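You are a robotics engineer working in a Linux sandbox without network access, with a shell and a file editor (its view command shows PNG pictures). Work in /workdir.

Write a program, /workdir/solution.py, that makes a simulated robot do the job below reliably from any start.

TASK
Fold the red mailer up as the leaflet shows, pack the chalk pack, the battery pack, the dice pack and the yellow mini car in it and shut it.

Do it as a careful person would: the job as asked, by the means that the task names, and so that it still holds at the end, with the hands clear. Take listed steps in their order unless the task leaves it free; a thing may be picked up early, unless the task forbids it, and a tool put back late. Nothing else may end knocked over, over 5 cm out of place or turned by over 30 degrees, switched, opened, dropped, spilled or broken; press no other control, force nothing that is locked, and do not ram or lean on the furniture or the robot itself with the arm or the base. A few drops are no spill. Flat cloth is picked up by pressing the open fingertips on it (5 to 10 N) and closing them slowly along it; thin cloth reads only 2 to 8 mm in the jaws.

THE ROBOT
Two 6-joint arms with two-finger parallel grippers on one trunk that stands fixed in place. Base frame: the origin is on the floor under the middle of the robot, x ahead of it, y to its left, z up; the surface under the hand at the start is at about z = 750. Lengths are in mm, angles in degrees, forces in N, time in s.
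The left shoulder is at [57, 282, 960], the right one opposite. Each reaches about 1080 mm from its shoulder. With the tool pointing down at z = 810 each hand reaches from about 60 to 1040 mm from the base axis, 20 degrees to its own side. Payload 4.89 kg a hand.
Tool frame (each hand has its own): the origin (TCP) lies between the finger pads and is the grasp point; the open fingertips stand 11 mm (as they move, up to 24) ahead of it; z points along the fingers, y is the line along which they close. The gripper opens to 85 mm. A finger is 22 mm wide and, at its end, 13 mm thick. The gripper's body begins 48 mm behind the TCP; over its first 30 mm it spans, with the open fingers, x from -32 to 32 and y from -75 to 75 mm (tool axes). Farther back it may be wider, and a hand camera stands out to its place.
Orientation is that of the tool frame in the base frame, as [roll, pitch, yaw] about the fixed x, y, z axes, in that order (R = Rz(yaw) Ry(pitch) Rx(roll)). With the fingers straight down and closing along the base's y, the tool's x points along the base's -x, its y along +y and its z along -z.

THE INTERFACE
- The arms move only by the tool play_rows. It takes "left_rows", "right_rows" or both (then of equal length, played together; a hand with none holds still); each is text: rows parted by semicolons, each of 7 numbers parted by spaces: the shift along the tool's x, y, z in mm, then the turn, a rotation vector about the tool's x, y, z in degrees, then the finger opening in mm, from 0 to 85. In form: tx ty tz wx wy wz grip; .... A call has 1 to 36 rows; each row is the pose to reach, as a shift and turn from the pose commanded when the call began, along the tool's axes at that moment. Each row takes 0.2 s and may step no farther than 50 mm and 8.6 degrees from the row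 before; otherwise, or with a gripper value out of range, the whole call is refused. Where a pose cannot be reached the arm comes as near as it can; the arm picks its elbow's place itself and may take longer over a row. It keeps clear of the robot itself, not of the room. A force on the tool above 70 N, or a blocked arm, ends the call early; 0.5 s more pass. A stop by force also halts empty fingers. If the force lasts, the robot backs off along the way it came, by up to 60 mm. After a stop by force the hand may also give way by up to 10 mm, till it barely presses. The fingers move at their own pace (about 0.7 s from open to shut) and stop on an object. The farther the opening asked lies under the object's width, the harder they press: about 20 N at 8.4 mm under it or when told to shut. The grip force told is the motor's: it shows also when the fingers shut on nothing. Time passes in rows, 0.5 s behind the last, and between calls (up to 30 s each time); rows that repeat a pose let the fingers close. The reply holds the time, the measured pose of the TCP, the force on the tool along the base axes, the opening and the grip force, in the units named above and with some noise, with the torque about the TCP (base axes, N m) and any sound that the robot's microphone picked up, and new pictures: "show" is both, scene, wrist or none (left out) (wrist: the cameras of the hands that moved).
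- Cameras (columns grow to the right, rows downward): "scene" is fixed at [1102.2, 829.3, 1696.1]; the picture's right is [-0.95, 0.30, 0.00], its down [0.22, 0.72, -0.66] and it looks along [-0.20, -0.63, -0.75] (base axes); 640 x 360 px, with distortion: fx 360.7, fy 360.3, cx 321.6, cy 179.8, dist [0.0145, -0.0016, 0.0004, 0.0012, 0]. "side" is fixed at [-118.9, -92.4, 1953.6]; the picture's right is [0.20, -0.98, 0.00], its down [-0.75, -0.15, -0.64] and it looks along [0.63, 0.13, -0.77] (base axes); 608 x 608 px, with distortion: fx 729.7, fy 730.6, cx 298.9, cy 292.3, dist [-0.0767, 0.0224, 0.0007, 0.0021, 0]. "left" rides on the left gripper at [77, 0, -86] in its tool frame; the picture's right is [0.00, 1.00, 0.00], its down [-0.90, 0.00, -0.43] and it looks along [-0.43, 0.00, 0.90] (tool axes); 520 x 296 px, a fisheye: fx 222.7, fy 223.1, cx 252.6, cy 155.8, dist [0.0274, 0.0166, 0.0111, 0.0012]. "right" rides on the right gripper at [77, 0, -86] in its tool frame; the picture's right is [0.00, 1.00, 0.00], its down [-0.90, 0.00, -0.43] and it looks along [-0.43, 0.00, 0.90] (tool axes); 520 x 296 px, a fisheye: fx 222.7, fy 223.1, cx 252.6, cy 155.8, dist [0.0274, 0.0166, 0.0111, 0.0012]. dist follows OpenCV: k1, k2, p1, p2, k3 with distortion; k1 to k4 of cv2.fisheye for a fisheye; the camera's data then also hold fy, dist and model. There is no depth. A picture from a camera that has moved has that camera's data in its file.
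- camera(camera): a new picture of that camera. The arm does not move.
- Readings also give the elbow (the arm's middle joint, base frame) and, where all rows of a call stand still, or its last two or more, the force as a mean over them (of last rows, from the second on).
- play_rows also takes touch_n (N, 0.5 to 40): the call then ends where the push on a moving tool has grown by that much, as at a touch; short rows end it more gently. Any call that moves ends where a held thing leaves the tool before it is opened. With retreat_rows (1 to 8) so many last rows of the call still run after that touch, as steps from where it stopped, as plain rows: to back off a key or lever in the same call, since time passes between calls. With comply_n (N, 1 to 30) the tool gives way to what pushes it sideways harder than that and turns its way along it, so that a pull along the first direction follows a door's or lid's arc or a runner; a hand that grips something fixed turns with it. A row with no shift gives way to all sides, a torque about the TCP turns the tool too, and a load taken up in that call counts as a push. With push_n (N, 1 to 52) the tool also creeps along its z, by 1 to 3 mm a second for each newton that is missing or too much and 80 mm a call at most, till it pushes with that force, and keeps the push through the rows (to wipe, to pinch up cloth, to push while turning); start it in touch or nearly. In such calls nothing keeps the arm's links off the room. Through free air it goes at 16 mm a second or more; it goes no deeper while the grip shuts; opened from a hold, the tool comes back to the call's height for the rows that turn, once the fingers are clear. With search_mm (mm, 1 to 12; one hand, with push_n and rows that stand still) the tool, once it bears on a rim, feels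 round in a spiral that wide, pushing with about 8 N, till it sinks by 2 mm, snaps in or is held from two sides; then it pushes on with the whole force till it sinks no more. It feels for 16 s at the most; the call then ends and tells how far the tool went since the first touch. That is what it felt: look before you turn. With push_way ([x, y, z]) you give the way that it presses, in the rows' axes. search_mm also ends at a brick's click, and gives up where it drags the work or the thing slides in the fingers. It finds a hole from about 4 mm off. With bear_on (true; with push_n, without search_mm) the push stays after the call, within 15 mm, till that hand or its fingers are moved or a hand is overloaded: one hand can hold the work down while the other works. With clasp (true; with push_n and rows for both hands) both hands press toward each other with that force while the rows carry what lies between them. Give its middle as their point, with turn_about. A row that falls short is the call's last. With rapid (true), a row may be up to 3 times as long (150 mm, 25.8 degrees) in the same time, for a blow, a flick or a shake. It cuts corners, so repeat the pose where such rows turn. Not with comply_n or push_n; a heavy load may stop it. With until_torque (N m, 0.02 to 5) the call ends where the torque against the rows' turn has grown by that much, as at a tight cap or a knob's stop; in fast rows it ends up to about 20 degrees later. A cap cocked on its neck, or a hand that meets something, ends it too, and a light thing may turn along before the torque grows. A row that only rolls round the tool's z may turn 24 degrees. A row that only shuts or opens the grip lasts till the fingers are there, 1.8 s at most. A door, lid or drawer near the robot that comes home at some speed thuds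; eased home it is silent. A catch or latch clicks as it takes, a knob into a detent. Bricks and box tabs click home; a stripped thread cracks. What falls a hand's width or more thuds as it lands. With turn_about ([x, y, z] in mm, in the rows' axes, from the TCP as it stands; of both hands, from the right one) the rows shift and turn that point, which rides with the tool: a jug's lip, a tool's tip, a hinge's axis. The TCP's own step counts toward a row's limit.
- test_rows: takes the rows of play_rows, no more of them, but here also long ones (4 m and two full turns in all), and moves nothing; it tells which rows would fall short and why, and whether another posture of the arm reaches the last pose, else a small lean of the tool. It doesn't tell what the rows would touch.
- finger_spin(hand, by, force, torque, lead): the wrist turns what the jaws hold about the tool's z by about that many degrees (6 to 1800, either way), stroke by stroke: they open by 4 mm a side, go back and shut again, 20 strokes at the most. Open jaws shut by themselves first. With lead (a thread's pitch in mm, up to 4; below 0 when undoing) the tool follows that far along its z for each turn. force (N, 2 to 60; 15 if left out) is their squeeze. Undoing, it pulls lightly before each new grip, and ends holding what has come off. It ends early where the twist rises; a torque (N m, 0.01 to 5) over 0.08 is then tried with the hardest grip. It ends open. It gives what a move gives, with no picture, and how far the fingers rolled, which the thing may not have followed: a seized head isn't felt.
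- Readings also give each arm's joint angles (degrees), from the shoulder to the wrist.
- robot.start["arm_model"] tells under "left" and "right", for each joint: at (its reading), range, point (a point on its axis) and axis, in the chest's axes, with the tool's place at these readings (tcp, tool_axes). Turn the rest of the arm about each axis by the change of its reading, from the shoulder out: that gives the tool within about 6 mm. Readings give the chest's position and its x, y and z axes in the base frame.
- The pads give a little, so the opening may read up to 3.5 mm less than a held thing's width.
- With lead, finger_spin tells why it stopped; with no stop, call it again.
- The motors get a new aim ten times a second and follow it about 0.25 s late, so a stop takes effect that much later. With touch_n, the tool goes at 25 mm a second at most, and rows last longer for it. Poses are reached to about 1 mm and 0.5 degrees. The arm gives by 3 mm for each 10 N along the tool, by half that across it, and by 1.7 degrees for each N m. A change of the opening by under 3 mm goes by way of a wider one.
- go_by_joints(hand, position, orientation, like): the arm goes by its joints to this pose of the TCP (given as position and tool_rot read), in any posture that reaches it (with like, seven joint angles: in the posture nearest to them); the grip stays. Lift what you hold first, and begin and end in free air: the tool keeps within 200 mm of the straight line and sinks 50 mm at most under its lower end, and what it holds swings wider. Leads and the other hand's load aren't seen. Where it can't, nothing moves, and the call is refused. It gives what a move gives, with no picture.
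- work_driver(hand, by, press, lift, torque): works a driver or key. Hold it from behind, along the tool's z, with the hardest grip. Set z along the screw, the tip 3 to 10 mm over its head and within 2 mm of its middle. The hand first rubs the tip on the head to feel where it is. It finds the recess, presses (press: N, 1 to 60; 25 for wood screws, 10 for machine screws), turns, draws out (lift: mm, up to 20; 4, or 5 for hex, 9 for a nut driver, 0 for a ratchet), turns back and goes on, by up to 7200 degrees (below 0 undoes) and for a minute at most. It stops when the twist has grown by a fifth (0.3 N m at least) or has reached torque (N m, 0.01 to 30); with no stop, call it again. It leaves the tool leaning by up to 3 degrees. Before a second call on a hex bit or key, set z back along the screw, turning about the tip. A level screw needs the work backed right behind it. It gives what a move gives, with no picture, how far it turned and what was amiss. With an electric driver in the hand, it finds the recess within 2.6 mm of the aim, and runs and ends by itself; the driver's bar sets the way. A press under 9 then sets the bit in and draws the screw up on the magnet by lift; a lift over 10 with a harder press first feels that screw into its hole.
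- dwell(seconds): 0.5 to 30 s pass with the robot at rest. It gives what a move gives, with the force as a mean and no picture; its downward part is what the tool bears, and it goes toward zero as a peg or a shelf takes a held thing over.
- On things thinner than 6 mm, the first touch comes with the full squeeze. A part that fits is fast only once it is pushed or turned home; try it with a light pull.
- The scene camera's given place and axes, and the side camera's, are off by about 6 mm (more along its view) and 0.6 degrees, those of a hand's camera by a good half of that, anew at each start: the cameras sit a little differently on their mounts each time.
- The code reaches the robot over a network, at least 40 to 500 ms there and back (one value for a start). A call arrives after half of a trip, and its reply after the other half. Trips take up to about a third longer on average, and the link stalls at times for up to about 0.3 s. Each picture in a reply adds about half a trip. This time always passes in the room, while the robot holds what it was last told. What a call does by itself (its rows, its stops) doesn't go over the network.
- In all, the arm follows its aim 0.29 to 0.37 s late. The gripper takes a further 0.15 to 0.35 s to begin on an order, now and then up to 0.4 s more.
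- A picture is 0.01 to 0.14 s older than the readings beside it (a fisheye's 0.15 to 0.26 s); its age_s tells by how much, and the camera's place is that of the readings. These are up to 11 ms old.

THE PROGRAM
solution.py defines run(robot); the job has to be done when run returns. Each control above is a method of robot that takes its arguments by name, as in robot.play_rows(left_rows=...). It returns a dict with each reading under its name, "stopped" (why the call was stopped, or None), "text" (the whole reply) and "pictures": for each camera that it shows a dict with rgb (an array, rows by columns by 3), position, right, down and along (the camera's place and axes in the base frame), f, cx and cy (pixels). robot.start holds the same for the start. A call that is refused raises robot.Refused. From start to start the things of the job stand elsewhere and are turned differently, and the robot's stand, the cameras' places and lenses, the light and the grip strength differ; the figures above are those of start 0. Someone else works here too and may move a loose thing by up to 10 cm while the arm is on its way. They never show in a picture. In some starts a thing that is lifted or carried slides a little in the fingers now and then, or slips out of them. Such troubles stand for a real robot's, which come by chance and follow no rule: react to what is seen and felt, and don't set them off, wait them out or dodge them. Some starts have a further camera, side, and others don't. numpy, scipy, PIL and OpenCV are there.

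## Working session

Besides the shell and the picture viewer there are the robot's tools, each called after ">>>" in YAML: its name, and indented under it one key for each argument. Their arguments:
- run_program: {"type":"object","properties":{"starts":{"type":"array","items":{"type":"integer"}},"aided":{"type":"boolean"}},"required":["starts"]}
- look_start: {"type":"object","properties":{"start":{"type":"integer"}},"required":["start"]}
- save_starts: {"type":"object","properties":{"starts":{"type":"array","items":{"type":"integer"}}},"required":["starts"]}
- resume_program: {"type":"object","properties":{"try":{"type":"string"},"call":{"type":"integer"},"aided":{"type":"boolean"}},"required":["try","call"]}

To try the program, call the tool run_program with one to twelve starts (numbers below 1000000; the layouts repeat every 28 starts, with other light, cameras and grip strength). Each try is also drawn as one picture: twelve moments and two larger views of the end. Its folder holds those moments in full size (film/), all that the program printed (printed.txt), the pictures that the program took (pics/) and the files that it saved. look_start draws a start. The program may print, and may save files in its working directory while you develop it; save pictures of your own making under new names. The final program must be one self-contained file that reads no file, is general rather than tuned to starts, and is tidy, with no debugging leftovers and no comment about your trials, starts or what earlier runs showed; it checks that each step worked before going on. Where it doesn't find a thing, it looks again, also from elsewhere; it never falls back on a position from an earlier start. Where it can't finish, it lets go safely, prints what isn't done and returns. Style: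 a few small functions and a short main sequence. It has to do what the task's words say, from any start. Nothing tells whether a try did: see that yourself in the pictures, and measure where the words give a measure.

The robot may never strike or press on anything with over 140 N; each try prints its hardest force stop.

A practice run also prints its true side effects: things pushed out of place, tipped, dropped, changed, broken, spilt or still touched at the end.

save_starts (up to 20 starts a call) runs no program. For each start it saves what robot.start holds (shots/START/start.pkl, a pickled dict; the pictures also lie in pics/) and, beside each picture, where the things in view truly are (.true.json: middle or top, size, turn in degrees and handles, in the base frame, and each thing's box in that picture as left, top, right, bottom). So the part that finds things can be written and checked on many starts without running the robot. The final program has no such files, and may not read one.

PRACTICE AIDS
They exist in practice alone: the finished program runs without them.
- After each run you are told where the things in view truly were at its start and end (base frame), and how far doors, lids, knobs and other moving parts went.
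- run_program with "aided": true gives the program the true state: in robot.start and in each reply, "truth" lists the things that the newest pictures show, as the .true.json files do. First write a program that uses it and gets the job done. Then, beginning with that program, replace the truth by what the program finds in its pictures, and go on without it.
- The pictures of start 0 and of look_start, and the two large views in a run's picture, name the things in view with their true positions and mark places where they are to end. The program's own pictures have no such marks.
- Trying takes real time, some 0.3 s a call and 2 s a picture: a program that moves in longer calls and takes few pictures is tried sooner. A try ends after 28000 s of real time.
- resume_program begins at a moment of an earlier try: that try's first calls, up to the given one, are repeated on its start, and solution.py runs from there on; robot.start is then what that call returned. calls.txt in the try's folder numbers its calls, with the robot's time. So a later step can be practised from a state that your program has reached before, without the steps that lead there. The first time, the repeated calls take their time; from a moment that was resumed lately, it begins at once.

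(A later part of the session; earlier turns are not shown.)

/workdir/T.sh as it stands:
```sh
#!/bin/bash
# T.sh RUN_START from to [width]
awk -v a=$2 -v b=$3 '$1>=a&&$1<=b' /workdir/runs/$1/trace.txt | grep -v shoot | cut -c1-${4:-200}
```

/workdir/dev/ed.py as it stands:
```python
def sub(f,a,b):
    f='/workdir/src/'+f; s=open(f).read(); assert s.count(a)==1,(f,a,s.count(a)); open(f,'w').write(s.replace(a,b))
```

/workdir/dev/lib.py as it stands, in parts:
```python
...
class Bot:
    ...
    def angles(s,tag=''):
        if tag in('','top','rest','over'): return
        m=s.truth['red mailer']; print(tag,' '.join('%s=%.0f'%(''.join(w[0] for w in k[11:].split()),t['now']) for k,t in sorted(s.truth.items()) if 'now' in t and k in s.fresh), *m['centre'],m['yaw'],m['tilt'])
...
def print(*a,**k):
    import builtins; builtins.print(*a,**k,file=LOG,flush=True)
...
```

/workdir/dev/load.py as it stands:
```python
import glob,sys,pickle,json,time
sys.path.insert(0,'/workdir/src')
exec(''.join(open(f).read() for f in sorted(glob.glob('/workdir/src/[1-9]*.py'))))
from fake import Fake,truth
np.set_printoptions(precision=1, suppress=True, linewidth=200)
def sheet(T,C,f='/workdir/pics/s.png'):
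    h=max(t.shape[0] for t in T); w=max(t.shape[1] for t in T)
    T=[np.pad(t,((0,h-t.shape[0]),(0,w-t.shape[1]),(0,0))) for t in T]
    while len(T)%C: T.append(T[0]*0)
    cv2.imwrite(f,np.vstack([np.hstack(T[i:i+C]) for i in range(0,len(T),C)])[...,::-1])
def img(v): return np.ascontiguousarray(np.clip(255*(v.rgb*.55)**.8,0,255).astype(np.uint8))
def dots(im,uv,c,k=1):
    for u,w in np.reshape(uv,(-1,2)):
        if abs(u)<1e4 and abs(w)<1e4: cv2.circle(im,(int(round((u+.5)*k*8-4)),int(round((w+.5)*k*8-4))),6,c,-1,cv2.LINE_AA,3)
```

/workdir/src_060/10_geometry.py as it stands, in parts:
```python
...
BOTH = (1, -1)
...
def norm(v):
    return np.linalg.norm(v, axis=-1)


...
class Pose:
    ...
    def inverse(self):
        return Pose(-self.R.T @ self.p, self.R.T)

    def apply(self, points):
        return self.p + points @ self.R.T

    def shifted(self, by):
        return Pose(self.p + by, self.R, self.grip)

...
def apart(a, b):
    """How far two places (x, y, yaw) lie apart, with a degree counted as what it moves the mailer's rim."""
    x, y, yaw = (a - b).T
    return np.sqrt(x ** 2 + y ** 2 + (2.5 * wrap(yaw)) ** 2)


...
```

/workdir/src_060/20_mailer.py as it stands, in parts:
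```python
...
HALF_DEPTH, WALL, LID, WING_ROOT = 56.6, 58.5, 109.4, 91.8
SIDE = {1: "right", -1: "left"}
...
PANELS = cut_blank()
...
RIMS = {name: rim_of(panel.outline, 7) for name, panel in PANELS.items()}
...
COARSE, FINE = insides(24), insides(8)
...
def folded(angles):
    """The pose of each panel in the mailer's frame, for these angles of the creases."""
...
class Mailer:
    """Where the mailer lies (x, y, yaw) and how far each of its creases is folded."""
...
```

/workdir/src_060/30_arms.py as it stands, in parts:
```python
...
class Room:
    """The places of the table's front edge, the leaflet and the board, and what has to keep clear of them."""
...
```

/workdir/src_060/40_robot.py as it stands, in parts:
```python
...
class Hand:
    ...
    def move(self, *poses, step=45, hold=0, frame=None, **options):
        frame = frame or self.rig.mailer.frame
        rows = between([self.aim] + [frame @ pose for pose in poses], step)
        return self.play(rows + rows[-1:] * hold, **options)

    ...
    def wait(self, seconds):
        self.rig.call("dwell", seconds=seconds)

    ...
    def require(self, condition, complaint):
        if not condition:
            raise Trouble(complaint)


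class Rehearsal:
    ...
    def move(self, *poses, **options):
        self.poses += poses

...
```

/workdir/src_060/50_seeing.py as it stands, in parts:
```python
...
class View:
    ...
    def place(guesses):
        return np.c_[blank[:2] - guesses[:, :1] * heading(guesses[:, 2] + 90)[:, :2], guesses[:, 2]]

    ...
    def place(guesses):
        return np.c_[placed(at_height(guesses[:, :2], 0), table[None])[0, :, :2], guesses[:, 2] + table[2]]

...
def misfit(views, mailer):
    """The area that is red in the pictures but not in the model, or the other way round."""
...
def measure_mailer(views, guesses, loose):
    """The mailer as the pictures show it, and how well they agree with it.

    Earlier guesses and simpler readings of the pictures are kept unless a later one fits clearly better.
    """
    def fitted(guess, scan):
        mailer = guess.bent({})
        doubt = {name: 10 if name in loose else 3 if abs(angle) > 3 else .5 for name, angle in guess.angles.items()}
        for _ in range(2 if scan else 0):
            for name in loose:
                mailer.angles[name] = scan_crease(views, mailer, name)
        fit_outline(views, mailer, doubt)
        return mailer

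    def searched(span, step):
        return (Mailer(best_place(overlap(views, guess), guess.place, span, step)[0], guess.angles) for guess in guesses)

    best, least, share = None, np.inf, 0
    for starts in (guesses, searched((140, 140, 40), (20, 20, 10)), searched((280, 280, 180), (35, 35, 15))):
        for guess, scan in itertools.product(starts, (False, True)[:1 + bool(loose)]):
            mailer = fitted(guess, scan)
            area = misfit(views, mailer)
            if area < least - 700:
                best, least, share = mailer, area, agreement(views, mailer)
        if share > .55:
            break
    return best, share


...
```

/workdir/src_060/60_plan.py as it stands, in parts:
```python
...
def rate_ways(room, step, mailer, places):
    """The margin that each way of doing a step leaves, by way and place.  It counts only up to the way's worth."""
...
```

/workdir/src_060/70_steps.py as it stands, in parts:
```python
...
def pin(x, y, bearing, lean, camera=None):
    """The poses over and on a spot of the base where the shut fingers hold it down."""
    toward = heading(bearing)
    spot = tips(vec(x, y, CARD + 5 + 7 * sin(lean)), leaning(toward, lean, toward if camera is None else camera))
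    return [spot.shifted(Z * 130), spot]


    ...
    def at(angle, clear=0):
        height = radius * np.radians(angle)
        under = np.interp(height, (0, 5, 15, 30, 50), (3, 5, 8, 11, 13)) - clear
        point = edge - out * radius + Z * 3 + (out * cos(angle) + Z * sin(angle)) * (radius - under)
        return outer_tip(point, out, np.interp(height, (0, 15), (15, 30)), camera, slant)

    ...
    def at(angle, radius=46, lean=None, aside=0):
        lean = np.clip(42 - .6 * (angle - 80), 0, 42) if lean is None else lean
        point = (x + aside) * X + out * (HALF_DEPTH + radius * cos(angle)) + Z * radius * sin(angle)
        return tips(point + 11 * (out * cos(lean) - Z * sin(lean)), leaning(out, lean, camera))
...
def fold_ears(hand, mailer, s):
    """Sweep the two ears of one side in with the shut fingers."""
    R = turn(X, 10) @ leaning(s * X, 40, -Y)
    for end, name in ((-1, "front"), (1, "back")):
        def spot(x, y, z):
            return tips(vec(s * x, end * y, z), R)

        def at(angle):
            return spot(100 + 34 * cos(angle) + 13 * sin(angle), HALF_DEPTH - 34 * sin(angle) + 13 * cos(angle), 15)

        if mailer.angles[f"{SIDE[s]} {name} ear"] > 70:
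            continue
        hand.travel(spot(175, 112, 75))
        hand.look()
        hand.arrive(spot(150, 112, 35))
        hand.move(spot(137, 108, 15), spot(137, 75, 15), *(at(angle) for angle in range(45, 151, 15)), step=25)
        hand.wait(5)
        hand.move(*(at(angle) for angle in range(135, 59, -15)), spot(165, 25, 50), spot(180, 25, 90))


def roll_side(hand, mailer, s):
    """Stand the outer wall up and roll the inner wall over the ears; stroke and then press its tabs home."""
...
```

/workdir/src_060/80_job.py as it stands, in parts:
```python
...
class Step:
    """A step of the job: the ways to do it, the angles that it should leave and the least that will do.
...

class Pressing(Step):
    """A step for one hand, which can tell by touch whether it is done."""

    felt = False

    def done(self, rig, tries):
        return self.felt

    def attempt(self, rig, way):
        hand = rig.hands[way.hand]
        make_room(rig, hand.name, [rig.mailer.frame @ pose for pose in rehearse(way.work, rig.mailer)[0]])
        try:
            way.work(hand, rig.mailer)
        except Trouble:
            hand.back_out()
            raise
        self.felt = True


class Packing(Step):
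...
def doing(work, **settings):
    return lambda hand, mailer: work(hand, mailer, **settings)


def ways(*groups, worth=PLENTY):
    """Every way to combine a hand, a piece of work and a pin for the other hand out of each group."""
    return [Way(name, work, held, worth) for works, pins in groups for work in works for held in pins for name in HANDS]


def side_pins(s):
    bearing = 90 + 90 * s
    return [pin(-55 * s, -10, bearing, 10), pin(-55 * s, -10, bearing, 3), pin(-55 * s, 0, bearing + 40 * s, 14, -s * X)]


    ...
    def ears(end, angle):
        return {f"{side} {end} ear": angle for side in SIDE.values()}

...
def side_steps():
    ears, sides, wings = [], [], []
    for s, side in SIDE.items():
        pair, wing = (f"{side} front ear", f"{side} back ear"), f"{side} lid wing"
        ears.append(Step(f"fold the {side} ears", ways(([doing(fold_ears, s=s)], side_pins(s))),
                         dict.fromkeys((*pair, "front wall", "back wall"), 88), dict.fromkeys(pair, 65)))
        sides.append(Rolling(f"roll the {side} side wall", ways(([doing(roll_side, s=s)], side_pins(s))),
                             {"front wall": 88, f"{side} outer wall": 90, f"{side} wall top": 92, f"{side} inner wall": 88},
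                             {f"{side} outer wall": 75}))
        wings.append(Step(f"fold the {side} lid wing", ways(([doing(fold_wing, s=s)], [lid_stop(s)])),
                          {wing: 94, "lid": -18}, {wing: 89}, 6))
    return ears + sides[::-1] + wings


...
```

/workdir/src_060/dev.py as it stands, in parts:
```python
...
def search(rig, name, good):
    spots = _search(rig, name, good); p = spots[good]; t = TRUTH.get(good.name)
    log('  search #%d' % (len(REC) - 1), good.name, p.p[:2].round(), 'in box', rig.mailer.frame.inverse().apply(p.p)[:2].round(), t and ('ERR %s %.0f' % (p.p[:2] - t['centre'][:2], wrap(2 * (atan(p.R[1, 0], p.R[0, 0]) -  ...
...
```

```bash
cd /workdir; for r in 059_start24 060_start52 061_start26 061_start88 061_start93 061_start97 061_start99 058_start14 059_start68 058_start58 055_start11; do echo == $r; grep -B1 -A4 "FOLD THE FRONT WALL way" runs/$r/log.txt | grep -v "attempt #\|fold_front #" | head -4 | cut -c1-170; c=$(grep -m1 "FOLD THE FRONT WALL way" runs/$r/log.txt | sed 's/.* c\([0-9]*\) .*/\1/'); awk -v c=$c '$1>c && /attempt:/ && /\*/' runs/$r/trace.txt | sed -n 2,4p | cut -c1-150; done; ./T.sh 061_start67 44 58 220; ./T.sh 061_start67 490 502 220
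```

```text
== 059_start24
 survey #15 c111 [ 735. 209. -156.] sh0.95 3s bw=92 l=-15 rbe=-41 lbe=-40 ERR [-0.1 -1.1 -0. ] TRUE bw=93 l=-16 rbe=-39 lbe=-39
FOLD THE FRONT WALL way 12 left c111 t223
  TROUBLE something is in the way of the holding hand c119
 survey #17 c125 [ 750. 199. -166.] sh0.96 3s fw=47 ERR [-1.1 -0.4 0.3] TRUE fw=47 l=-23
117 240 attempt:1706 L [ 106.4 -110.8 325.2] F[ 0.3 0.4 -0.1] g85.2 *R [71.1 21.3 44.6] F[1.1 0.2 6.1] g0.0 
118 241 attempt:1714 L [ 106.4 -110.8 325.1] F[0.1 0.7 0.8] g85.2 *R [71.6 21.2 61.5] F[ 0.2 -1.4 -0.7] g0.0 
119 242 attempt:1715 L [ 106.4 -110.7 325.1] F[ 0.6 -0.1 -0.2] g85.2 *R [ 70. 20.2 141.2] F[0.1 0.5 0.1] g0.0 
== 060_start52
 survey #15 c113 [ 735. 209. -156.] sh0.94 3s bw=91 l=-14 rbe=-38 lbe=-37 ERR [ 0.9 -1.4 -0. ] TRUE bw=92 l=-15 rbe=-35 lbe=-35
FOLD THE FRONT WALL way 12 left c113 t261
 survey #18 c140 [ 734. 208. -157.] sh0.89 2s fw=93 rfe=-37 lfe=-34 ERR [0.3 0.3 0.3] TRUE fw=94 rfe=-37 lfe=-37
FOLD THE RIGHT EARS way 3 right c140 t339
119 280 attempt:1723 L [ 106.3 -109.6 327.4] F[-0.4 0.8 0.2] g85.3 *R [68.2 18.7 12.7] F[-0.1 -0.1 -0.4] g0.0 
120 281 attempt:1724 L [ 106.3 -109.6 327.4] F[-0.1 -0.9 -0.3] g85.3 *R [68.3 18.6 12.6] F[ 0.5 -0.6 -0.1] g0.0 
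132 324 attempt:1731 L [ -75.4 -122.3 90.4] F[ 0.8 -0. 0.1] g0.0 *R [71.6 20.8 9.5] F[-0.3 0.7 0.2] g0.0 
== 061_start26
 survey #18 c145 [ 748. 256. -153.] sh0.84 3s bw=91 l=-15 rbe=-40 lbe=-40 ERR [ 1.2 -0.1 -0.3] TRUE bw=92 l=-16 rbe=-38 lbe=-38
FOLD THE FRONT WALL way 12 left c145 t302
 survey #21 c172 [ 748. 255. -154.] sh0.91 3s fw=94 rfe=-39 lfe=-36 ERR [1.2 0.6 0.2] TRUE fw=94 bw=84 rfe=-38 lfe=-38
FOLD THE RIGHT EARS way 3 right c172 t372
151 319 attempt:1723 L [ 109.1 -109.1 325.8] F[ 0.4 -0.9 -0.8] g85.1 *R [72.2 20.1 12.7] F[0.9 0.1 0.7] g0.3 
152 320 attempt:1724 L [ 109. -109.2 325.7] F[ 0.4 0.1 -0.3] g85.1 *R [71.9 20. 13.2] F[-0.1 -0.2 -0.4] g0.3 
164 359 attempt:1731 L [ -77. -122.9 90. ] F[ 0.3 -0.4 0.4] g0.1 *R [75. 19.6 6.7] F[-0.5 -0.1 1.2] g0.3 
== 061_start88
 survey #15 c118 [ 695. 305. -161.] sh0.95 4s bw=92 l=-16 rbe=-45 lbe=-40 ERR [ 0.8 -0.8 0.6] TRUE bw=94 l=-18 rbe=-43 lbe=-43
FOLD THE FRONT WALL way 12 left c118 t263
  TROUBLE something is in the way of the holding hand c127
 survey #17 c133 [ 707. 294. -170.] sh0.95 3s fw=47 ERR [ 0.4 0.3 -0.2] TRUE fw=47 l=-24
125 286 attempt:1723 L [ 176.5 -126.6 278.1] F[-0.6 -0.5 0.4] g85.3 *R [69.1 20.4 45. ] F[2.6 0.9 5.2] g0.1 
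126 287 attempt:1731 L [ 176.5 -126.7 278.1] F[-0.6 0.5 0.8] g85.3 *R [69.2 21.5 63.5] F[0.4 0.5 0.4] g0.1 
127 288 attempt:1732 L [ 176.5 -126.6 278.1] F[-0.1 -0.1 0.3] g85.3 *R [ 71.3 20.3 141.4] F[-0.3 -0.1 0.4] g0.1 
== 061_start93
 survey #16 c131 [ 737. 168. -154.] sh0.94 3s bw=93 l=-16 rbe=-44 lbe=-41 ERR [ 1.3 -1. 0.8] TRUE bw=94 l=-17 rbe=-42 lbe=-42
FOLD THE FRONT WALL way 12 left c131 t255
  TROUBLE something is in the way of the holding hand c139
 survey #18 c145 [ 745. 165. -159.] sh0.93 3s fw=45 ERR [ 0.8 0.5 -0.1] TRUE fw=46
137 272 attempt:1723 L [ 94. -118. 326.8] F[-0.1 -0.2 -0.1] g84.9 *R [69.7 21.1 48. ] F[2. 1.2 6.9] g0.1 
138 273 attempt:1731 L [ 93.9 -118. 326.8] F[-0.6 -0.1 -0.2] g84.9 *R [68.6 20.8 64.2] F[-0.3 0.8 -0.4] g0.1 
139 274 attempt:1732 L [ 93.8 -117.8 326.7] F[-0.7 -0.1 -0.4] g84.9 *R [ 71.6 22.6 141.9] F[0.5 1. 0.2] g0.1 
== 061_start97
 survey #17 c124 [ 778. 221. -162.] sh0.93 4s bw=92 l=-15 rbe=-42 lbe=-40 ERR [ 0.7 -0.1 -0.1] TRUE bw=93 l=-17 rbe=-40 lbe=-40
FOLD THE FRONT WALL way 12 left c124 t265
 survey #20 c150 [ 778. 220. -163.] sh0.91 3s fw=94 rfe=-39 lfe=-37 ERR [0.1 0.6 0.1] TRUE fw=94 bw=84 rfe=-38 lfe=-38
MOVE c150 t336
130 283 attempt:1723 L [126. -97.2 325.7] F[ 0.5 0.4 -0.2] g84.9 *R [69. 19.3 12.4] F[ 0.4 -0.7 -0.7] g0.0 
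131 284 attempt:1724 L [126. -97.2 325.7] F[ 0.4 -0.8 0.3] g84.9 *R [69. 19.3 12.2] F[ 0. 0. -0.1] g0.0 
143 323 attempt:1731 L [ -75.4 -121.9 91.6] F[ 0.7 0.5 -0.5] g0.0 *R [71.7 20.3 8.5] F[ 0.3 0.4 -0.7] g0.0 
== 061_start99
 survey #17 c127 [ 734. 269. -148.] sh0.91 3s bw=94 l=-18 rbe=-44 lbe=-43 ERR [ 0.3 -0.6 0.5] TRUE bw=94 l=-18 rbe=-41 lbe=-41
FOLD THE FRONT WALL way 12 left c127 t300
 survey #20 c154 [ 736. 266. -149.] sh0.93 3s fw=94 rfe=-39 lfe=-37 ERR [ 0.2 -1.1 -0.5] TRUE fw=95 bw=86 rfe=-40 lfe=-40
FOLD THE RIGHT EARS way 3 right c154 t376
129 311 attempt:1720 L [ 97.2 -117.9 325.8] F[-0.6 0.3 0.2] g85.1 *R [ 69.4 20.2 141.7] F[ 0.1 0.9 -0.3] g0.0 
134 320 attempt:1723 L [ 97.2 -117.2 325.8] F[ 0.5 -0.3 1.3] g85.1 *R [72.3 18.3 12. ] F[ 0.4 -0.7 0.7] g0.0 
135 322 attempt:1724 L [ 97.2 -117.2 325.8] F[ 0.2 -0.8 -0.5] g85.1 *R [72.4 18.6 12.2] F[ 0.1 0.3 -0.8] g0.0 
== 058_start14
 survey #40 c323 [459. 402. -20.] sh0.94 3s bw=94 l=-18 rbe=-45 lbe=-45 ERR [ 1.1 1. -0.2] TRUE bw=94 l=-18 lbe=-43
FOLD THE FRONT WALL way 13 right c323 t636
 survey #43 c350 [459. 402. -20.] sh0.95 3s fw=94 rfe=-36 lfe=-37 ERR [ 0.3 -1. 0.6] TRUE fw=94 bw=85 rfe=-37 lfe=-37
MOVE c350 t705
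329 652 attempt:1707 *L [71.3 20.2 10.9] F[-0.3 -0.3 0.3] g0.0 R [ 11.6 -146.9 324.1] F[ 0.2 -0.6 0.6] g85.2 
330 653 attempt:1708 *L [71.3 20.2 11.1] F[ 0.7 0.1 -1. ] g0.0 R [ 11.6 -146.9 324. ] F[-0.3 -0. -0.4] g85.2 
342 693 attempt:1715 *L [71.6 20.6 18.1] F[0.2 0.6 0.2] g0.0 R [ -74.6 -121.9 90.6] F[ 0.4 -0.4 0. ] g0.1 
== 059_start68
 survey #19 c150 [471. 454. 8.] sh0.94 3s bw=94 l=-17 rbe=-43 lbe=-45 ERR [-0.8 1.4 -0.5] TRUE bw=94 l=-18 lbe=-43
FOLD THE FRONT WALL way 13 right c150 t362
 survey #22 c176 [471. 455. 8.] sh0.95 3s fw=93 rfe=-36 lfe=-38 ERR [-1. -0.2 0.1] TRUE fw=94 bw=86 rfe=-37 lfe=-37
MOVE c176 t437
156 381 attempt:1706 *L [70.7 19.9 14. ] F[ 0.1 -0. 0.6] g0.0 R [ -67. -133.6 324.5] F[-0.2 -0.1 0. ] g85.0 
157 382 attempt:1707 *L [70.8 19.9 14.1] F[-0.6 -0.1 0.2] g0.0 R [ -67. -133.5 324.5] F[ 0. 0.1 -0.8] g85.0 
169 424 attempt:1714 *L [71.8 19. 18.9] F[ 0.5 -0.7 0.7] g0.0 R [ -72.4 -121.9 93.1] F[-0.8 -0.2 0.6] g0.0 
== 058_start58
 survey #22 c175 [353. 470. 82.] sh0.87 1s ERR [-0.3 1.1 0.4] TRUE 
FOLD THE FRONT WALL way 4 left c175 t433
  veto left c198
  veto left c198
182 451 attempt:1707 L [-181.1 184.9 280.7] F[-0.9 0.3 -0.2] g85.2 *R [-71. 23.5 9.6] F[ 0.4 -0.7 0.1] g0.0 
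183 452 attempt:1708 L [-181.1 184.9 280.7] F[-0.9 0.4 -0.2] g85.2 *R [-71. 23.5 9.5] F[0.4 0.2 0. ] g0.0 
184 453 attempt:1708 L [-181.1 185. 280.7] F[0.6 0.3 0.6] g85.2 *R [-69.7 19.8 11.6] F[-0.4 -0.2 0.2] g0.0 
== 055_start11
 survey #24 c202 [338. 504. 91.] sh0.86 1s ERR [-0.2 -1.5 0.2] TRUE 
FOLD THE FRONT WALL way 4 left c202 t573
  TROUBLE something is in the way of the holding hand c210
 survey #26 c216 [332. 536. 108.] sh0.59 7s fw=46 ERR [ 0.4 -0.8 0.2] TRUE fw=48 bw=82
208 592 attempt:1704 L [-175.9 191.6 279.2] F[-0.8 -0.4 0.2] g85.0 *R [-70.7 17.5 23.5] F[-1.6 0. 5.2] g0.2 
209 593 attempt:1712 L [-175.8 191.6 279.1] F[ 0.4 -0.7 0.6] g85.0 *R [-71.2 17.9 40.9] F[-0.8 0.5 0.6] g0.2 
210 595 attempt:1713 L [-175.9 191.6 279.2] F[ 0.7 -0.3 0.3] g85.0 *R [-69.1 18.4 143.7] F[ 0.5 0.6 -0.1] g0.2 
47 125 nip:1361 *L [-74.8 -80.8 21.1] F[ 0.6 0.3 -0.1] g85.3 R [19.4 13.4 10.1] F[ 1.5 -0.1 39.6] g0.2 
48 126 nip:1362 *L [-75.5 -77.8 12.5] F[ 0.1 0.1 -0.2] g85.3 R [19.4 13.4 10.1] F[ 1.2 -0.9 40.2] g0.2 
49 129 nip:1363 *L [-75.5 -77.9 8.8] F[ 1.1 -0.7 3.2] g85.9 R [19.4 13.4 10.1] F[ 1.5 -0. 39. ] g0.2 
50 131 nip:1364 *L [-76.3 -68.3 8.6] F[ 0.6 -2.7 3.4] g86.2 R [19.4 13.4 10.1] F[ 1.2 -0.9 40.1] g0.2 
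51 133 nip:1367 *L [-77.3 -65.6 8.8] F[0.2 0.7 3.8] g85.2 R [21.9 15.5 10.1] F[1.8 0.1 3.2] g0.2 stopped in row 5 (right hand): the force on the tool passed its limit at 70 N (the readings are from after the stop); the c
52 136 back_out:547 *L [-121.8 -67.7 158.7] F[0.4 0.8 0.4] g85.2 R [19.3 15. 10.5] F[0.8 0.8 3.4] g0.2 
53 138 attempt:1731 L [-121.8 -67.7 158.4] F[-0.9 -0.1 -0.4] g85.2 *R [21.2 18.2 37.5] F[ 0.5 -0.2 0.2] g0.2 
54 139 attempt:1732 L [-121.8 -67.6 158.3] F[ 0.8 0.2 -0.6] g85.2 *R [ 20.2 12. 140.9] F[0.2 0.8 0.1] g0.2 
55 149 go_to_first:1070 *L [278.6 -64.7 528.7] F[ 0.1 -0.9 -1.6] g85.2 R [ 20.2 11.8 141.6] F[-0.2 0.2 -0.7] g0.2 
56 152 go_to_first:1070 *L [ 187.3 -116.6 279.3] F[0.1 0. 0.2] g85.2 R [ 20.2 11.9 141.5] F[ 0.7 -0.3 -0.1] g0.2 
57 156 go_to_first:1070 L [ 187.9 -116.8 280. ] F[-0.2 -0.1 0.1] g85.2 *R [178. 24.5 327.1] F[-0.8 0.1 -0.1] g85.3 
492 1291 fold_wing:1518 *L [151.5 132.4 86.2] F[ 0.1 -0.7 -0.3] g50.2 R [-17.9 -10.1 6.4] F[-3.6 -1.4 39.2] g0.1 
493 1297 fold_wing:1519 *L [ 66.6 77.5 113.3] F[ 5. 5.5 -3.1] g40.4 R [-19. -9.2 6.2] F[-12.5 -5.3 40.8] g0.1 
494 1299 fold_wing:1520 *L [ 68. 82.1 109.5] F[ 9. 11.5 -6. ] g16.6 R [-18.7 -11.4 5.9] F[-7.8 -8.9 41. ] g0.1 
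495 1314 fold_wing:1521 L [ 67.7 81.6 109.6] F[ 8.3 11.1 -5.8] g15.8 R [-18.8 -11.9 5.8] F[-7.7 -8.7 40.7] g0.1 
496 1316 fold_wing:1522 *L [ 79.1 74.9 112.3] F[0.2 0.3 0.5] g38.4 R [-17.6 -11.8 6.7] F[-2.4 -0.5 6. ] g0.1 stopped in row 5 (right hand): the force on the tool passed its limit at 70 N (the readings are from after the 
497 1319 back_out:547 *L [127.5 97.1 199.3] F[-0.6 -0.2 0.3] g38.4 R [-17.7 -11.7 6.8] F[ 0.2 -0.4 3.7] g0.1 
498 1320 attempt:1731 L [127.6 97.1 199.1] F[ 0.9 -0.6 -0.4] g38.4 *R [-17.9 -12.6 34.4] F[-0.6 0.4 -0.5] g0.1 
499 1322 attempt:1732 L [127.7 97.1 199.1] F[-0.6 0.6 -0.2] g38.4 *R [-18.1 -24.7 131.1] F[-0.5 -0.9 -0.9] g0.1 
500 1330 go_to_first:1070 *L [ 6.6 63.3 451.7] F[-0. 0.2 0.7] g66.9 R [-18.1 -24.8 131.1] F[-0.1 -0.5 0.3] g0.1 
501 1335 go_to_first:1070 *L [-45.7 121.3 360.3] F[-0.8 -1. -0.2] g83.9 R [-18.1 -24.8 131.2] F[ 0.9 -0.3 -0.1] g0.1 
502 1340 go_to_first:1070 L [-45.8 121.4 360.2] F[ 0.2 -0.4 -0.1] g83.9 *R [-162.1 -41.1 325.8] F[0.3 1.2 0.1] g84.8 
```

```bash
cd /workdir/dev; cat > /tmp/t2.py <<'E'
from load import *
m=Mailer((0,0,0),{'front wall':47,'back wall':94,'lid':-17,'right back ear':-42,'left back ear':-42})
P=folded(m.angles); pts=[];nm=[]
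for n in PANELS:
    q=P[n].apply(np.vstack([FINE[n],RIMS[n][0]+Z])); pts.append(q); nm+=[n]*len(q)
pts=np.vstack(pts)
for lab,pp in (('reg20',pin(50,20,-12,20,-Y)),('reg12',pin(50,20,-20,12,-Y)),('s30',pin(70,20,0,30,-Y)),('s42',pin(70,20,0,42,-Y)),('n30',pin(70,17,-10,30,-Y)),('n42',pin(70,17,-6,42,-Y))):
  for up in (60,35,0):
    pose=pp[1].shifted(Z*up); L=pose.inverse().apply(pts); out=[]
    for a,b in ((-48,-78),(-78,-110),(-110,-140),(-140,-180),(-180,-240)):
        k=np.flatnonzero((L[:,2]<a)&(L[:,2]>b))
        if len(k): i=k[np.argmin(norm(L[k,:2]))]; out.append('%s %s'%(''.join(w[0] for w in nm[i].split()),L[i].round().astype(int)))
    print(lab,up,*out)
E
OMP_NUM_THREADS=1 PYTHONPATH=.:$PYTHONPATH python /tmp/t2.py; cd ..; for r in 061_start85 061_start89 061_start101 061_start88 061_start93 061_start68 061_start67 060_start52; do python - $r <<'E'
import pickle,sys
R=pickle.load(open('runs/%s/looks.pkl'%sys.argv[1],'rb')); o=[]
for i,l in enumerate(R):
    T=l['truth']; g=lambda n:round(T['red mailer '+n]['now']) if 'red mailer '+n in T else None
    s=(g('front wall'),g('back wall'),g('lid'))
    if g('back wall') and g('back wall')>60 and (g('left outer wall') or 0)<10 and (not o or o[-1][1]!=s): o.append((i,s))
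print(sys.argv[1],o)
E
done
```

```text
reg20 60 l [-58   4 -49] tf [-67   0 -83] tf [ -77   17 -112]
reg20 35 l [-51 -13 -49] rlw [-59  -7 -78] tf [ -71   11 -111]
reg20 0 l [-43   3 -48] l [-52  -6 -80] rlw [ -62    5 -111] tf [ -73   23 -144]
reg12 60 l [-58   1 -49] tf [-67  -1 -80] tf [ -77   -2 -112]
reg12 35 l [-52   1 -50] l [-62   0 -82] tf [ -71   -9 -112] tf [ -80    6 -141]
reg12 0 l [-43  -7 -49] l [-53  -1 -79] l [ -62   -3 -110] tf [ -71   -4 -141]
s30 60 rlw [-51   3 -50] tf [-61  40 -79]
s30 35 rlw [-43  -7 -48] rlw [-51   2 -79] tf [ -63   59 -111]
s30 0 rlw [-36  -5 -52] rlw [-42  -7 -80] rlw [ -48   -4 -112] tf [ -63   76 -141]
s42 60 rlw [-47 -11 -51] tf [-65  72 -80]
s42 35 rlw [-42 -10 -52] rlw [-47  -3 -78]
s42 0 rlw [-36   7 -53] rlw [-41   8 -78] rlw [ -50   28 -113]
n30 60 rlw [-60  -4 -49] tf [-74  42 -78]
n30 35 rlw [-55  -3 -50] rlw [-63  -6 -78] tf [ -81   65 -113]
n30 0 rlw [-46  -9 -50] rlw [-55   3 -78] rlw [ -65   -2 -112] tf [ -84   82 -144]
n42 60 rlw [-57  -6 -53] tf [-76  77 -78]
n42 35 rlw [-50 -10 -49] rlw [-59   0 -79]
n42 0 rlw [-45   7 -50] rlw [-52   9 -81] rlw [ -64   32 -113]
061_start85 [(15, (47, 93, -16)), (17, (47, 90, -16)), (18, (95, 90, -16)), (21, (86, 90, -16)), (22, (86, 87, -16)), (24, (90, 85, -16)), (27, (88, 85, -16))]
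061_start89 [(15, (47, 93, -15)), (17, (47, 90, -15)), (18, (94, 90, -15)), (20, (90, 88, -15)), (23, (88, 88, -15)), (24, (88, 86, -15)), (27, (89, 86, -15)), (28, (89, 87, -15))]
061_start101 [(17, (49, 93, -17)), (19, (49, 90, -17)), (20, (95, 90, -17)), (23, (86, 90, -17)), (24, (86, 86, -17)), (27, (88, 86, -17)), (28, (88, 87, -17))]
061_start88 [(15, (47, 94, -18)), (17, (47, 93, -24)), (19, (47, 88, -24)), (20, (95, 87, -24)), (22, (90, 86, -23)), (25, (87, 86, -23)), (29, (88, 85, -23)), (30, (88, 88, -23))]
061_start93 [(16, (46, 94, -17)), (18, (46, 94, -21)), (20, (46, 85, -21)), (21, (94, 85, -20)), (24, (87, 85, -20)), (25, (87, 93, -20)), (27, (90, 84, -20)), (30, (88, 84, -20)), (31, (88, 87, -20))]
061_start68 [(17, (46, 94, -18)), (19, (48, 88, -18)), (20, (48, 91, -18)), (21, (48, 88, -18)), (22, (96, 88, -18)), (24, (90, 87, -18)), (27, (88, 87, -18)), (32, (88, 86, -18)), (34, (90, 85, -18))]
061_start67 [(25, (46, 94, -18)), (27, (46, 86, -18)), (30, (94, 86, -18)), (33, (87, 86, -18)), (34, (87, 87, -18)), (36, (91, 85, -18)), (39, (87, 85, -18)), (40, (87, 87, -18))]
060_start52 [(15, (46, 92, -15)), (17, (46, 85, -15)), (18, (94, 84, -15)), (21, (86, 84, -15)), (22, (86, 85, -15)), (24, (90, 84, -15)), (27, (88, 84, -15)), (28, (88, 85, -15)), (30, (88, 84, -15))]
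```

```bash
cd /workdir; grep -H "passed its limit\|blocked" runs/05[1-9]*/trace.txt runs/06*/trace.txt | sed 's#runs/##; s#/trace.txt##' | cut -c1-200; grep -h -A3 "stopped in row" runs/061_start67/*.txt | head -5 | cut -c1-600
```

```text
051_start28:1034 2046 shut_lid:1562 L [112.6 -11.9 44.9] F[-2.5 -2.9 10.6] g39.3 *R [ 0.6 -37.8 103.5] F[-1.4 9.9 12.8] g78.8 stopped in row 7 (right hand): the force on the tool passed its limit at 7
051_start28:1101 2176 shut_lid:1562 L [113.6 -15.1 45.3] F[-1.7 -0.9 12.1] g38.2 *R [ 39.6 -36.3 108.6] F[-2.5 8. 11. ] g81.0 stopped in row 6 (right hand): the force on the tool passed its limit at 7
051_start28:1174 2306 shut_lid:1562 L [112.4 -12.6 45. ] F[-1.8 -1.4 10.2] g39.0 *R [ 0.6 -41.6 106.1] F[-2.5 7.2 12.4] g82.0 stopped in row 3 (right hand): the force on the tool passed its limit at 7
051_start28:1240 2436 shut_lid:1562 L [112.8 -14.3 45.3] F[-2.2 -0.2 11.8] g38.5 *R [ 39.7 -36.3 106.2] F[-2. 3.5 4.1] g85.7 stopped in row 6 (right hand): the force on the tool passed its limit at 75
051_start29:45 99 nip:1278 *L [-42.1 -70.3 -1.1] F[ 0.8 -0. 3.7] g86.9 R [39.2 11.2 8.4] F[1.8 1.1 3.8] g0.0 stopped in row 2 (right hand): the force on the tool passed its limit at 70 N (the readings
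051_start31:517 1015 roll_side:1389 *L [87.6 -1.8 51.6] F[2.9 1.8 5.5] g41.3 R [-54.3 -15.8 3.2] F[1.7 0.4 4.7] g0.3 stopped in row 15 (left hand): the force on the tool passed its limit at 76 N (the 
051_start31:598 1190 roll_side:1389 *L [83.9 -1.1 49.6] F[-0.7 -0.1 1. ] g68.7 R [-53.4 -13.3 3.4] F[-0.3 1.6 6.3] g0.1 stopped in row 15 (left hand): the force on the tool passed its limit at 74 N (t
051_start35:55 102 nip:1278 *L [-40.8 -69.6 1. ] F[ 0.3 -1.2 4.5] g85.7 R [39.4 14.3 7.5] F[ 2.3 -0.8 3.9] g0.1 stopped in row 2 (right hand): the force on the tool passed its limit at 70 N (the readi
051_start51:560 1250 fold_wing:1425 L [15.9 -1.9 7.2] F[ 1.7 -4.8 3.1] g0.0 *R [-139.1 123.9 91.6] F[-2.8 1. 0.3] g38.2 the left forearm leant on something, up to 13 N | stopped in row 5 (left hand): 
052_start32:148 312 fold_front:1377 *L [-47.2 -29.6 29.3] F[-0.2 -0.7 5.1] g0.0 R [47.4 21.7 5.7] F[ 3.5 -0.1 7.9] g3.1 stopped in row 13 (right hand): the force on the tool passed its limit at 70 N (
052_start53:288 606 roll_side:1428 *L [-100.2 0.5 6.7] F[-1.6 -0.3 1.7] g9.2 R [54.3 -8.9 4.5] F[2.1 0.4 3.4] g0.0 stopped in row 9 (right hand): the force on the tool passed its limit at 70 N (the re
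052_start53:893 1756 slide:1781 L [ -6.1 -151. 325.5] F[ 0.3 -0.5 -0.1] g85.3 *R [-35.6 -56.2 58.3] F[ 1.2 -1.2 3.4] g30.4 stopped in row 2 (right hand): the force on the tool passed its limit at 70 N
052_start53:1231 2285 slide:1781 L [ -5.7 -148.7 325.3] F[-0.8 1. 0. ] g84.4 *R [-35.5 -55.3 58.2] F[ 2.6 -1.4 5.1] g29.7 stopped in row 2 (right hand): the force on the tool passed its limit at 70 N 
058_start14:140 238 nip:1364 *L [-75.2 -69. 1.3] F[ 0.5 -0.1 4.6] g85.6 R [21.7 15.3 10.2] F[2.5 0.5 3.9] g0.0 stopped in row 5 (right hand): the force on the tool passed its limit at 70 N (the readin
058_start39:640 1593 fold_wing:1515 *L [-81. 84.1 117. ] F[-0.5 1.3 0.5] g36.7 R [18.5 -7. 6.8] F[-0.4 -1.9 3.5] g0.0 stopped in row 20 (right hand): the force on the tool passed its limit at 70 N (th
058_start58:234 587 fold_ears:1453 *L [119.7 25.1 12.9] F[ 0. -1. 0.2] g0.0 R [-51.5 -4.4 5.2] F[-0.4 1.6 4.9] g0.0 the left upper arm leant on something, up to 49 N | stopped in row 7 (left hand): th
061_start67:51 133 nip:1367 *L [-77.3 -65.6 8.8] F[0.2 0.7 3.8] g85.2 R [21.9 15.5 10.1] F[1.8 0.1 3.2] g0.2 stopped in row 5 (right hand): the force on the tool passed its limit at 70 N (the readings
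061_start67:496 1316 fold_wing:1522 *L [ 79.1 74.9 112.3] F[0.2 0.3 0.5] g38.4 R [-17.6 -11.8 6.7] F[-2.4 -0.5 6. ] g0.1 stopped in row 5 (right hand): the force on the tool passed its limit at 70 N (
  TROUBLE the left arm was stopped: stopped in row 5 (right hand): the force on the tool passed its limit at 70 N (the readings are from after the stop); the commanded pose is now the measured one c54
 survey #10 c61 [356. 507. -99.] sh0.98 3s fw=7 ERR [-2.6 1. 0. ] TRUE fw=7
RAISE THE FRONT WALL way 98 left c61 t158
 attempt #11 c67 [357. 507. -99.] sh0.95 1s ERR [-2.3 0.6 0. ] TRUE 
--
```

View /workdir/runs/061_start67/film.png

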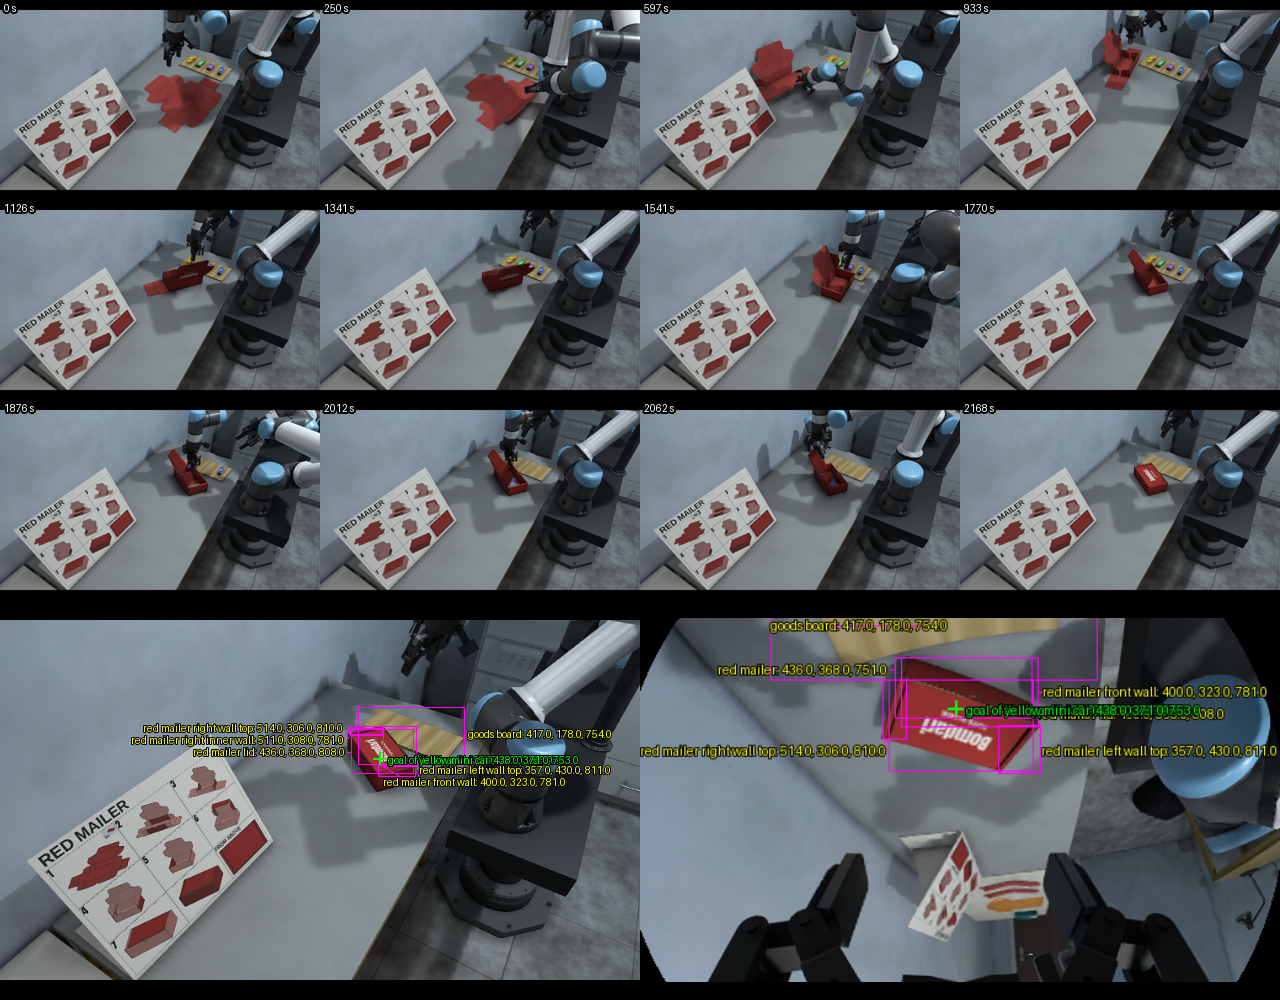

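```bash
cd /workdir/dev; cat > /tmp/e.py <<'E'
from ed import sub
sub('50_seeing.py','''    best, least, share = None, np.inf, 0
    for starts in (guesses, searched((140, 140, 40), (20, 20, 10)), searched((280, 280, 180), (35, 35, 15))):
        for guess, scan in itertools.product(starts, (False, True)[:1 + bool(loose)]):
            mailer = fitted(guess, scan)
            area = misfit(views, mailer)
''','''    def readings(starts):
        for guess in starts:
            plain = fitted(guess, False)
            yield plain
            if loose:
                yield fitted(guess, True)
            if loose and apart(plain.place, guess.place) > 6:
                yield fitted(Mailer(plain.place, guess.angles), True)

    best, least, share = None, np.inf, 0
    for starts in (guesses, searched((140, 140, 40), (20, 20, 10)), searched((280, 280, 180), (35, 35, 15))):
        for mailer in readings(starts):
            area = misfit(views, mailer)
''')
sub('70_steps.py','''    for end, name in ((-1, "front"), (1, "back")):''','''    for end in (-1, 1):''')
sub('70_steps.py','''        if mailer.angles[f"{SIDE[s]} {name} ear"] > 70:
            continue
''','')
sub('70_steps.py','''        hand.wait(5)
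        hand.move(*(at(angle) for angle in range(135, 59, -15)), spot(165, 25, 50), spot(180, 25, 90))
''','''        hand.wait(5)
        strain = np.hypot(hand.felt(X), hand.felt(Y))
        hand.move(*(at(angle) for angle in range(135, 59, -15)), spot(165, 25, 50), spot(180, 25, 90))
        hand.require(strain < 8, "an ear has caught")
''')
sub('80_job.py','''class Pressing(Step):
    """A step for one hand, which can tell by touch whether it is done."""

    felt = False

    def done(self, rig, tries):
        return self.felt

''','''class Feeling(Step):
    """A step whose result is hard to see, so that it also has to have felt right."""

    felt = False

    def done(self, rig, tries):
        return self.felt and super().done(rig, tries)

    def attempt(self, rig, way):
        super().attempt(rig, way)
        self.felt = True


class Pressing(Feeling):
    """A step for one hand alone."""

''')
sub('80_job.py','''        ears.append(Step(f"fold the {side} ears", ways(([doing(fold_ears, s=s)], side_pins(s))),
                         dict.fromkeys''','''        ears.append(Feeling(f"fold the {side} ears", ways(([doing(fold_ears, s=s)], side_pins(s))),
                            dict.fromkeys''')
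E
cat ed.py; PYTHONPATH=.:$PYTHONPATH python /tmp/e.py; cat > /tmp/t3.py <<'E'
from load import *
for run,i in (('059_start24',15),('061_start26',18),('061_start88',15),('061_start93',16),('061_start97',17),('061_start99',17),('058_start14',41),('059_start68',20),('058_start58',23),('059_start67',0),('061_start67',26)):
    R=pickle.load(open(f'/workdir/runs/{run}/looks.pkl','rb'))
    if not i: 
        log=open(f'/workdir/runs/{run}/log.txt').read(); i=int(re.search(r'FOLD THE FRONT WALL.*\n.*?#(\d+)',log).group(1))-1
    l=R[i+1]; room=Room(*l['room']); m=Mailer(l['place'],l['angles']); out=[]
    for y,asides in ((20,(90,90)),(18,(98,96)),(18,(102,99)),(18,(106,102))):
        W=[]
        for s in BOTH: W+=ways(([doing(fold_front, x=75 * s, camera=-s * X)],[pin(-70 * s, y, 90 + a * s, lean, -Y) for a,lean in zip(asides,(30,42))]))
        M=rate_ways(room,Step('',W,{"front wall": 90}),m,m.place[None])[:,0]; k=M.argmax()//4*4+M.argmax()%2
        out.append('%.0f/%.0f'%(M[k],M[k+2]))
    print(run,*out)
E
OMP_NUM_THREADS=1 PYTHONPATH=.:$PYTHONPATH python /tmp/t3.py
```

```text
def sub(f,a,b):
    f='/workdir/src/'+f; s=open(f).read(); assert s.count(a)==1,(f,a,s.count(a)); open(f,'w').write(s.replace(a,b))
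059_start24 40/40 40/40 38/40 36/40
061_start26 40/40 40/40 38/40 36/40
061_start88 40/40 40/40 38/40 36/40
061_start93 40/40 40/40 38/40 36/40
061_start97 30/19 33/21 34/23 35/24
061_start99 40/40 40/40 38/40 36/40
058_start14 14/14 -3/19 -11/19 -20/19
059_start68 17/8 17/9 17/10 17/11
058_start58 12/22 22/22 22/22 22/22
059_start67 -9/29 -5/32 -5/33 -5/34
061_start67 -20/17 -16/21 -16/22 -16/23
```

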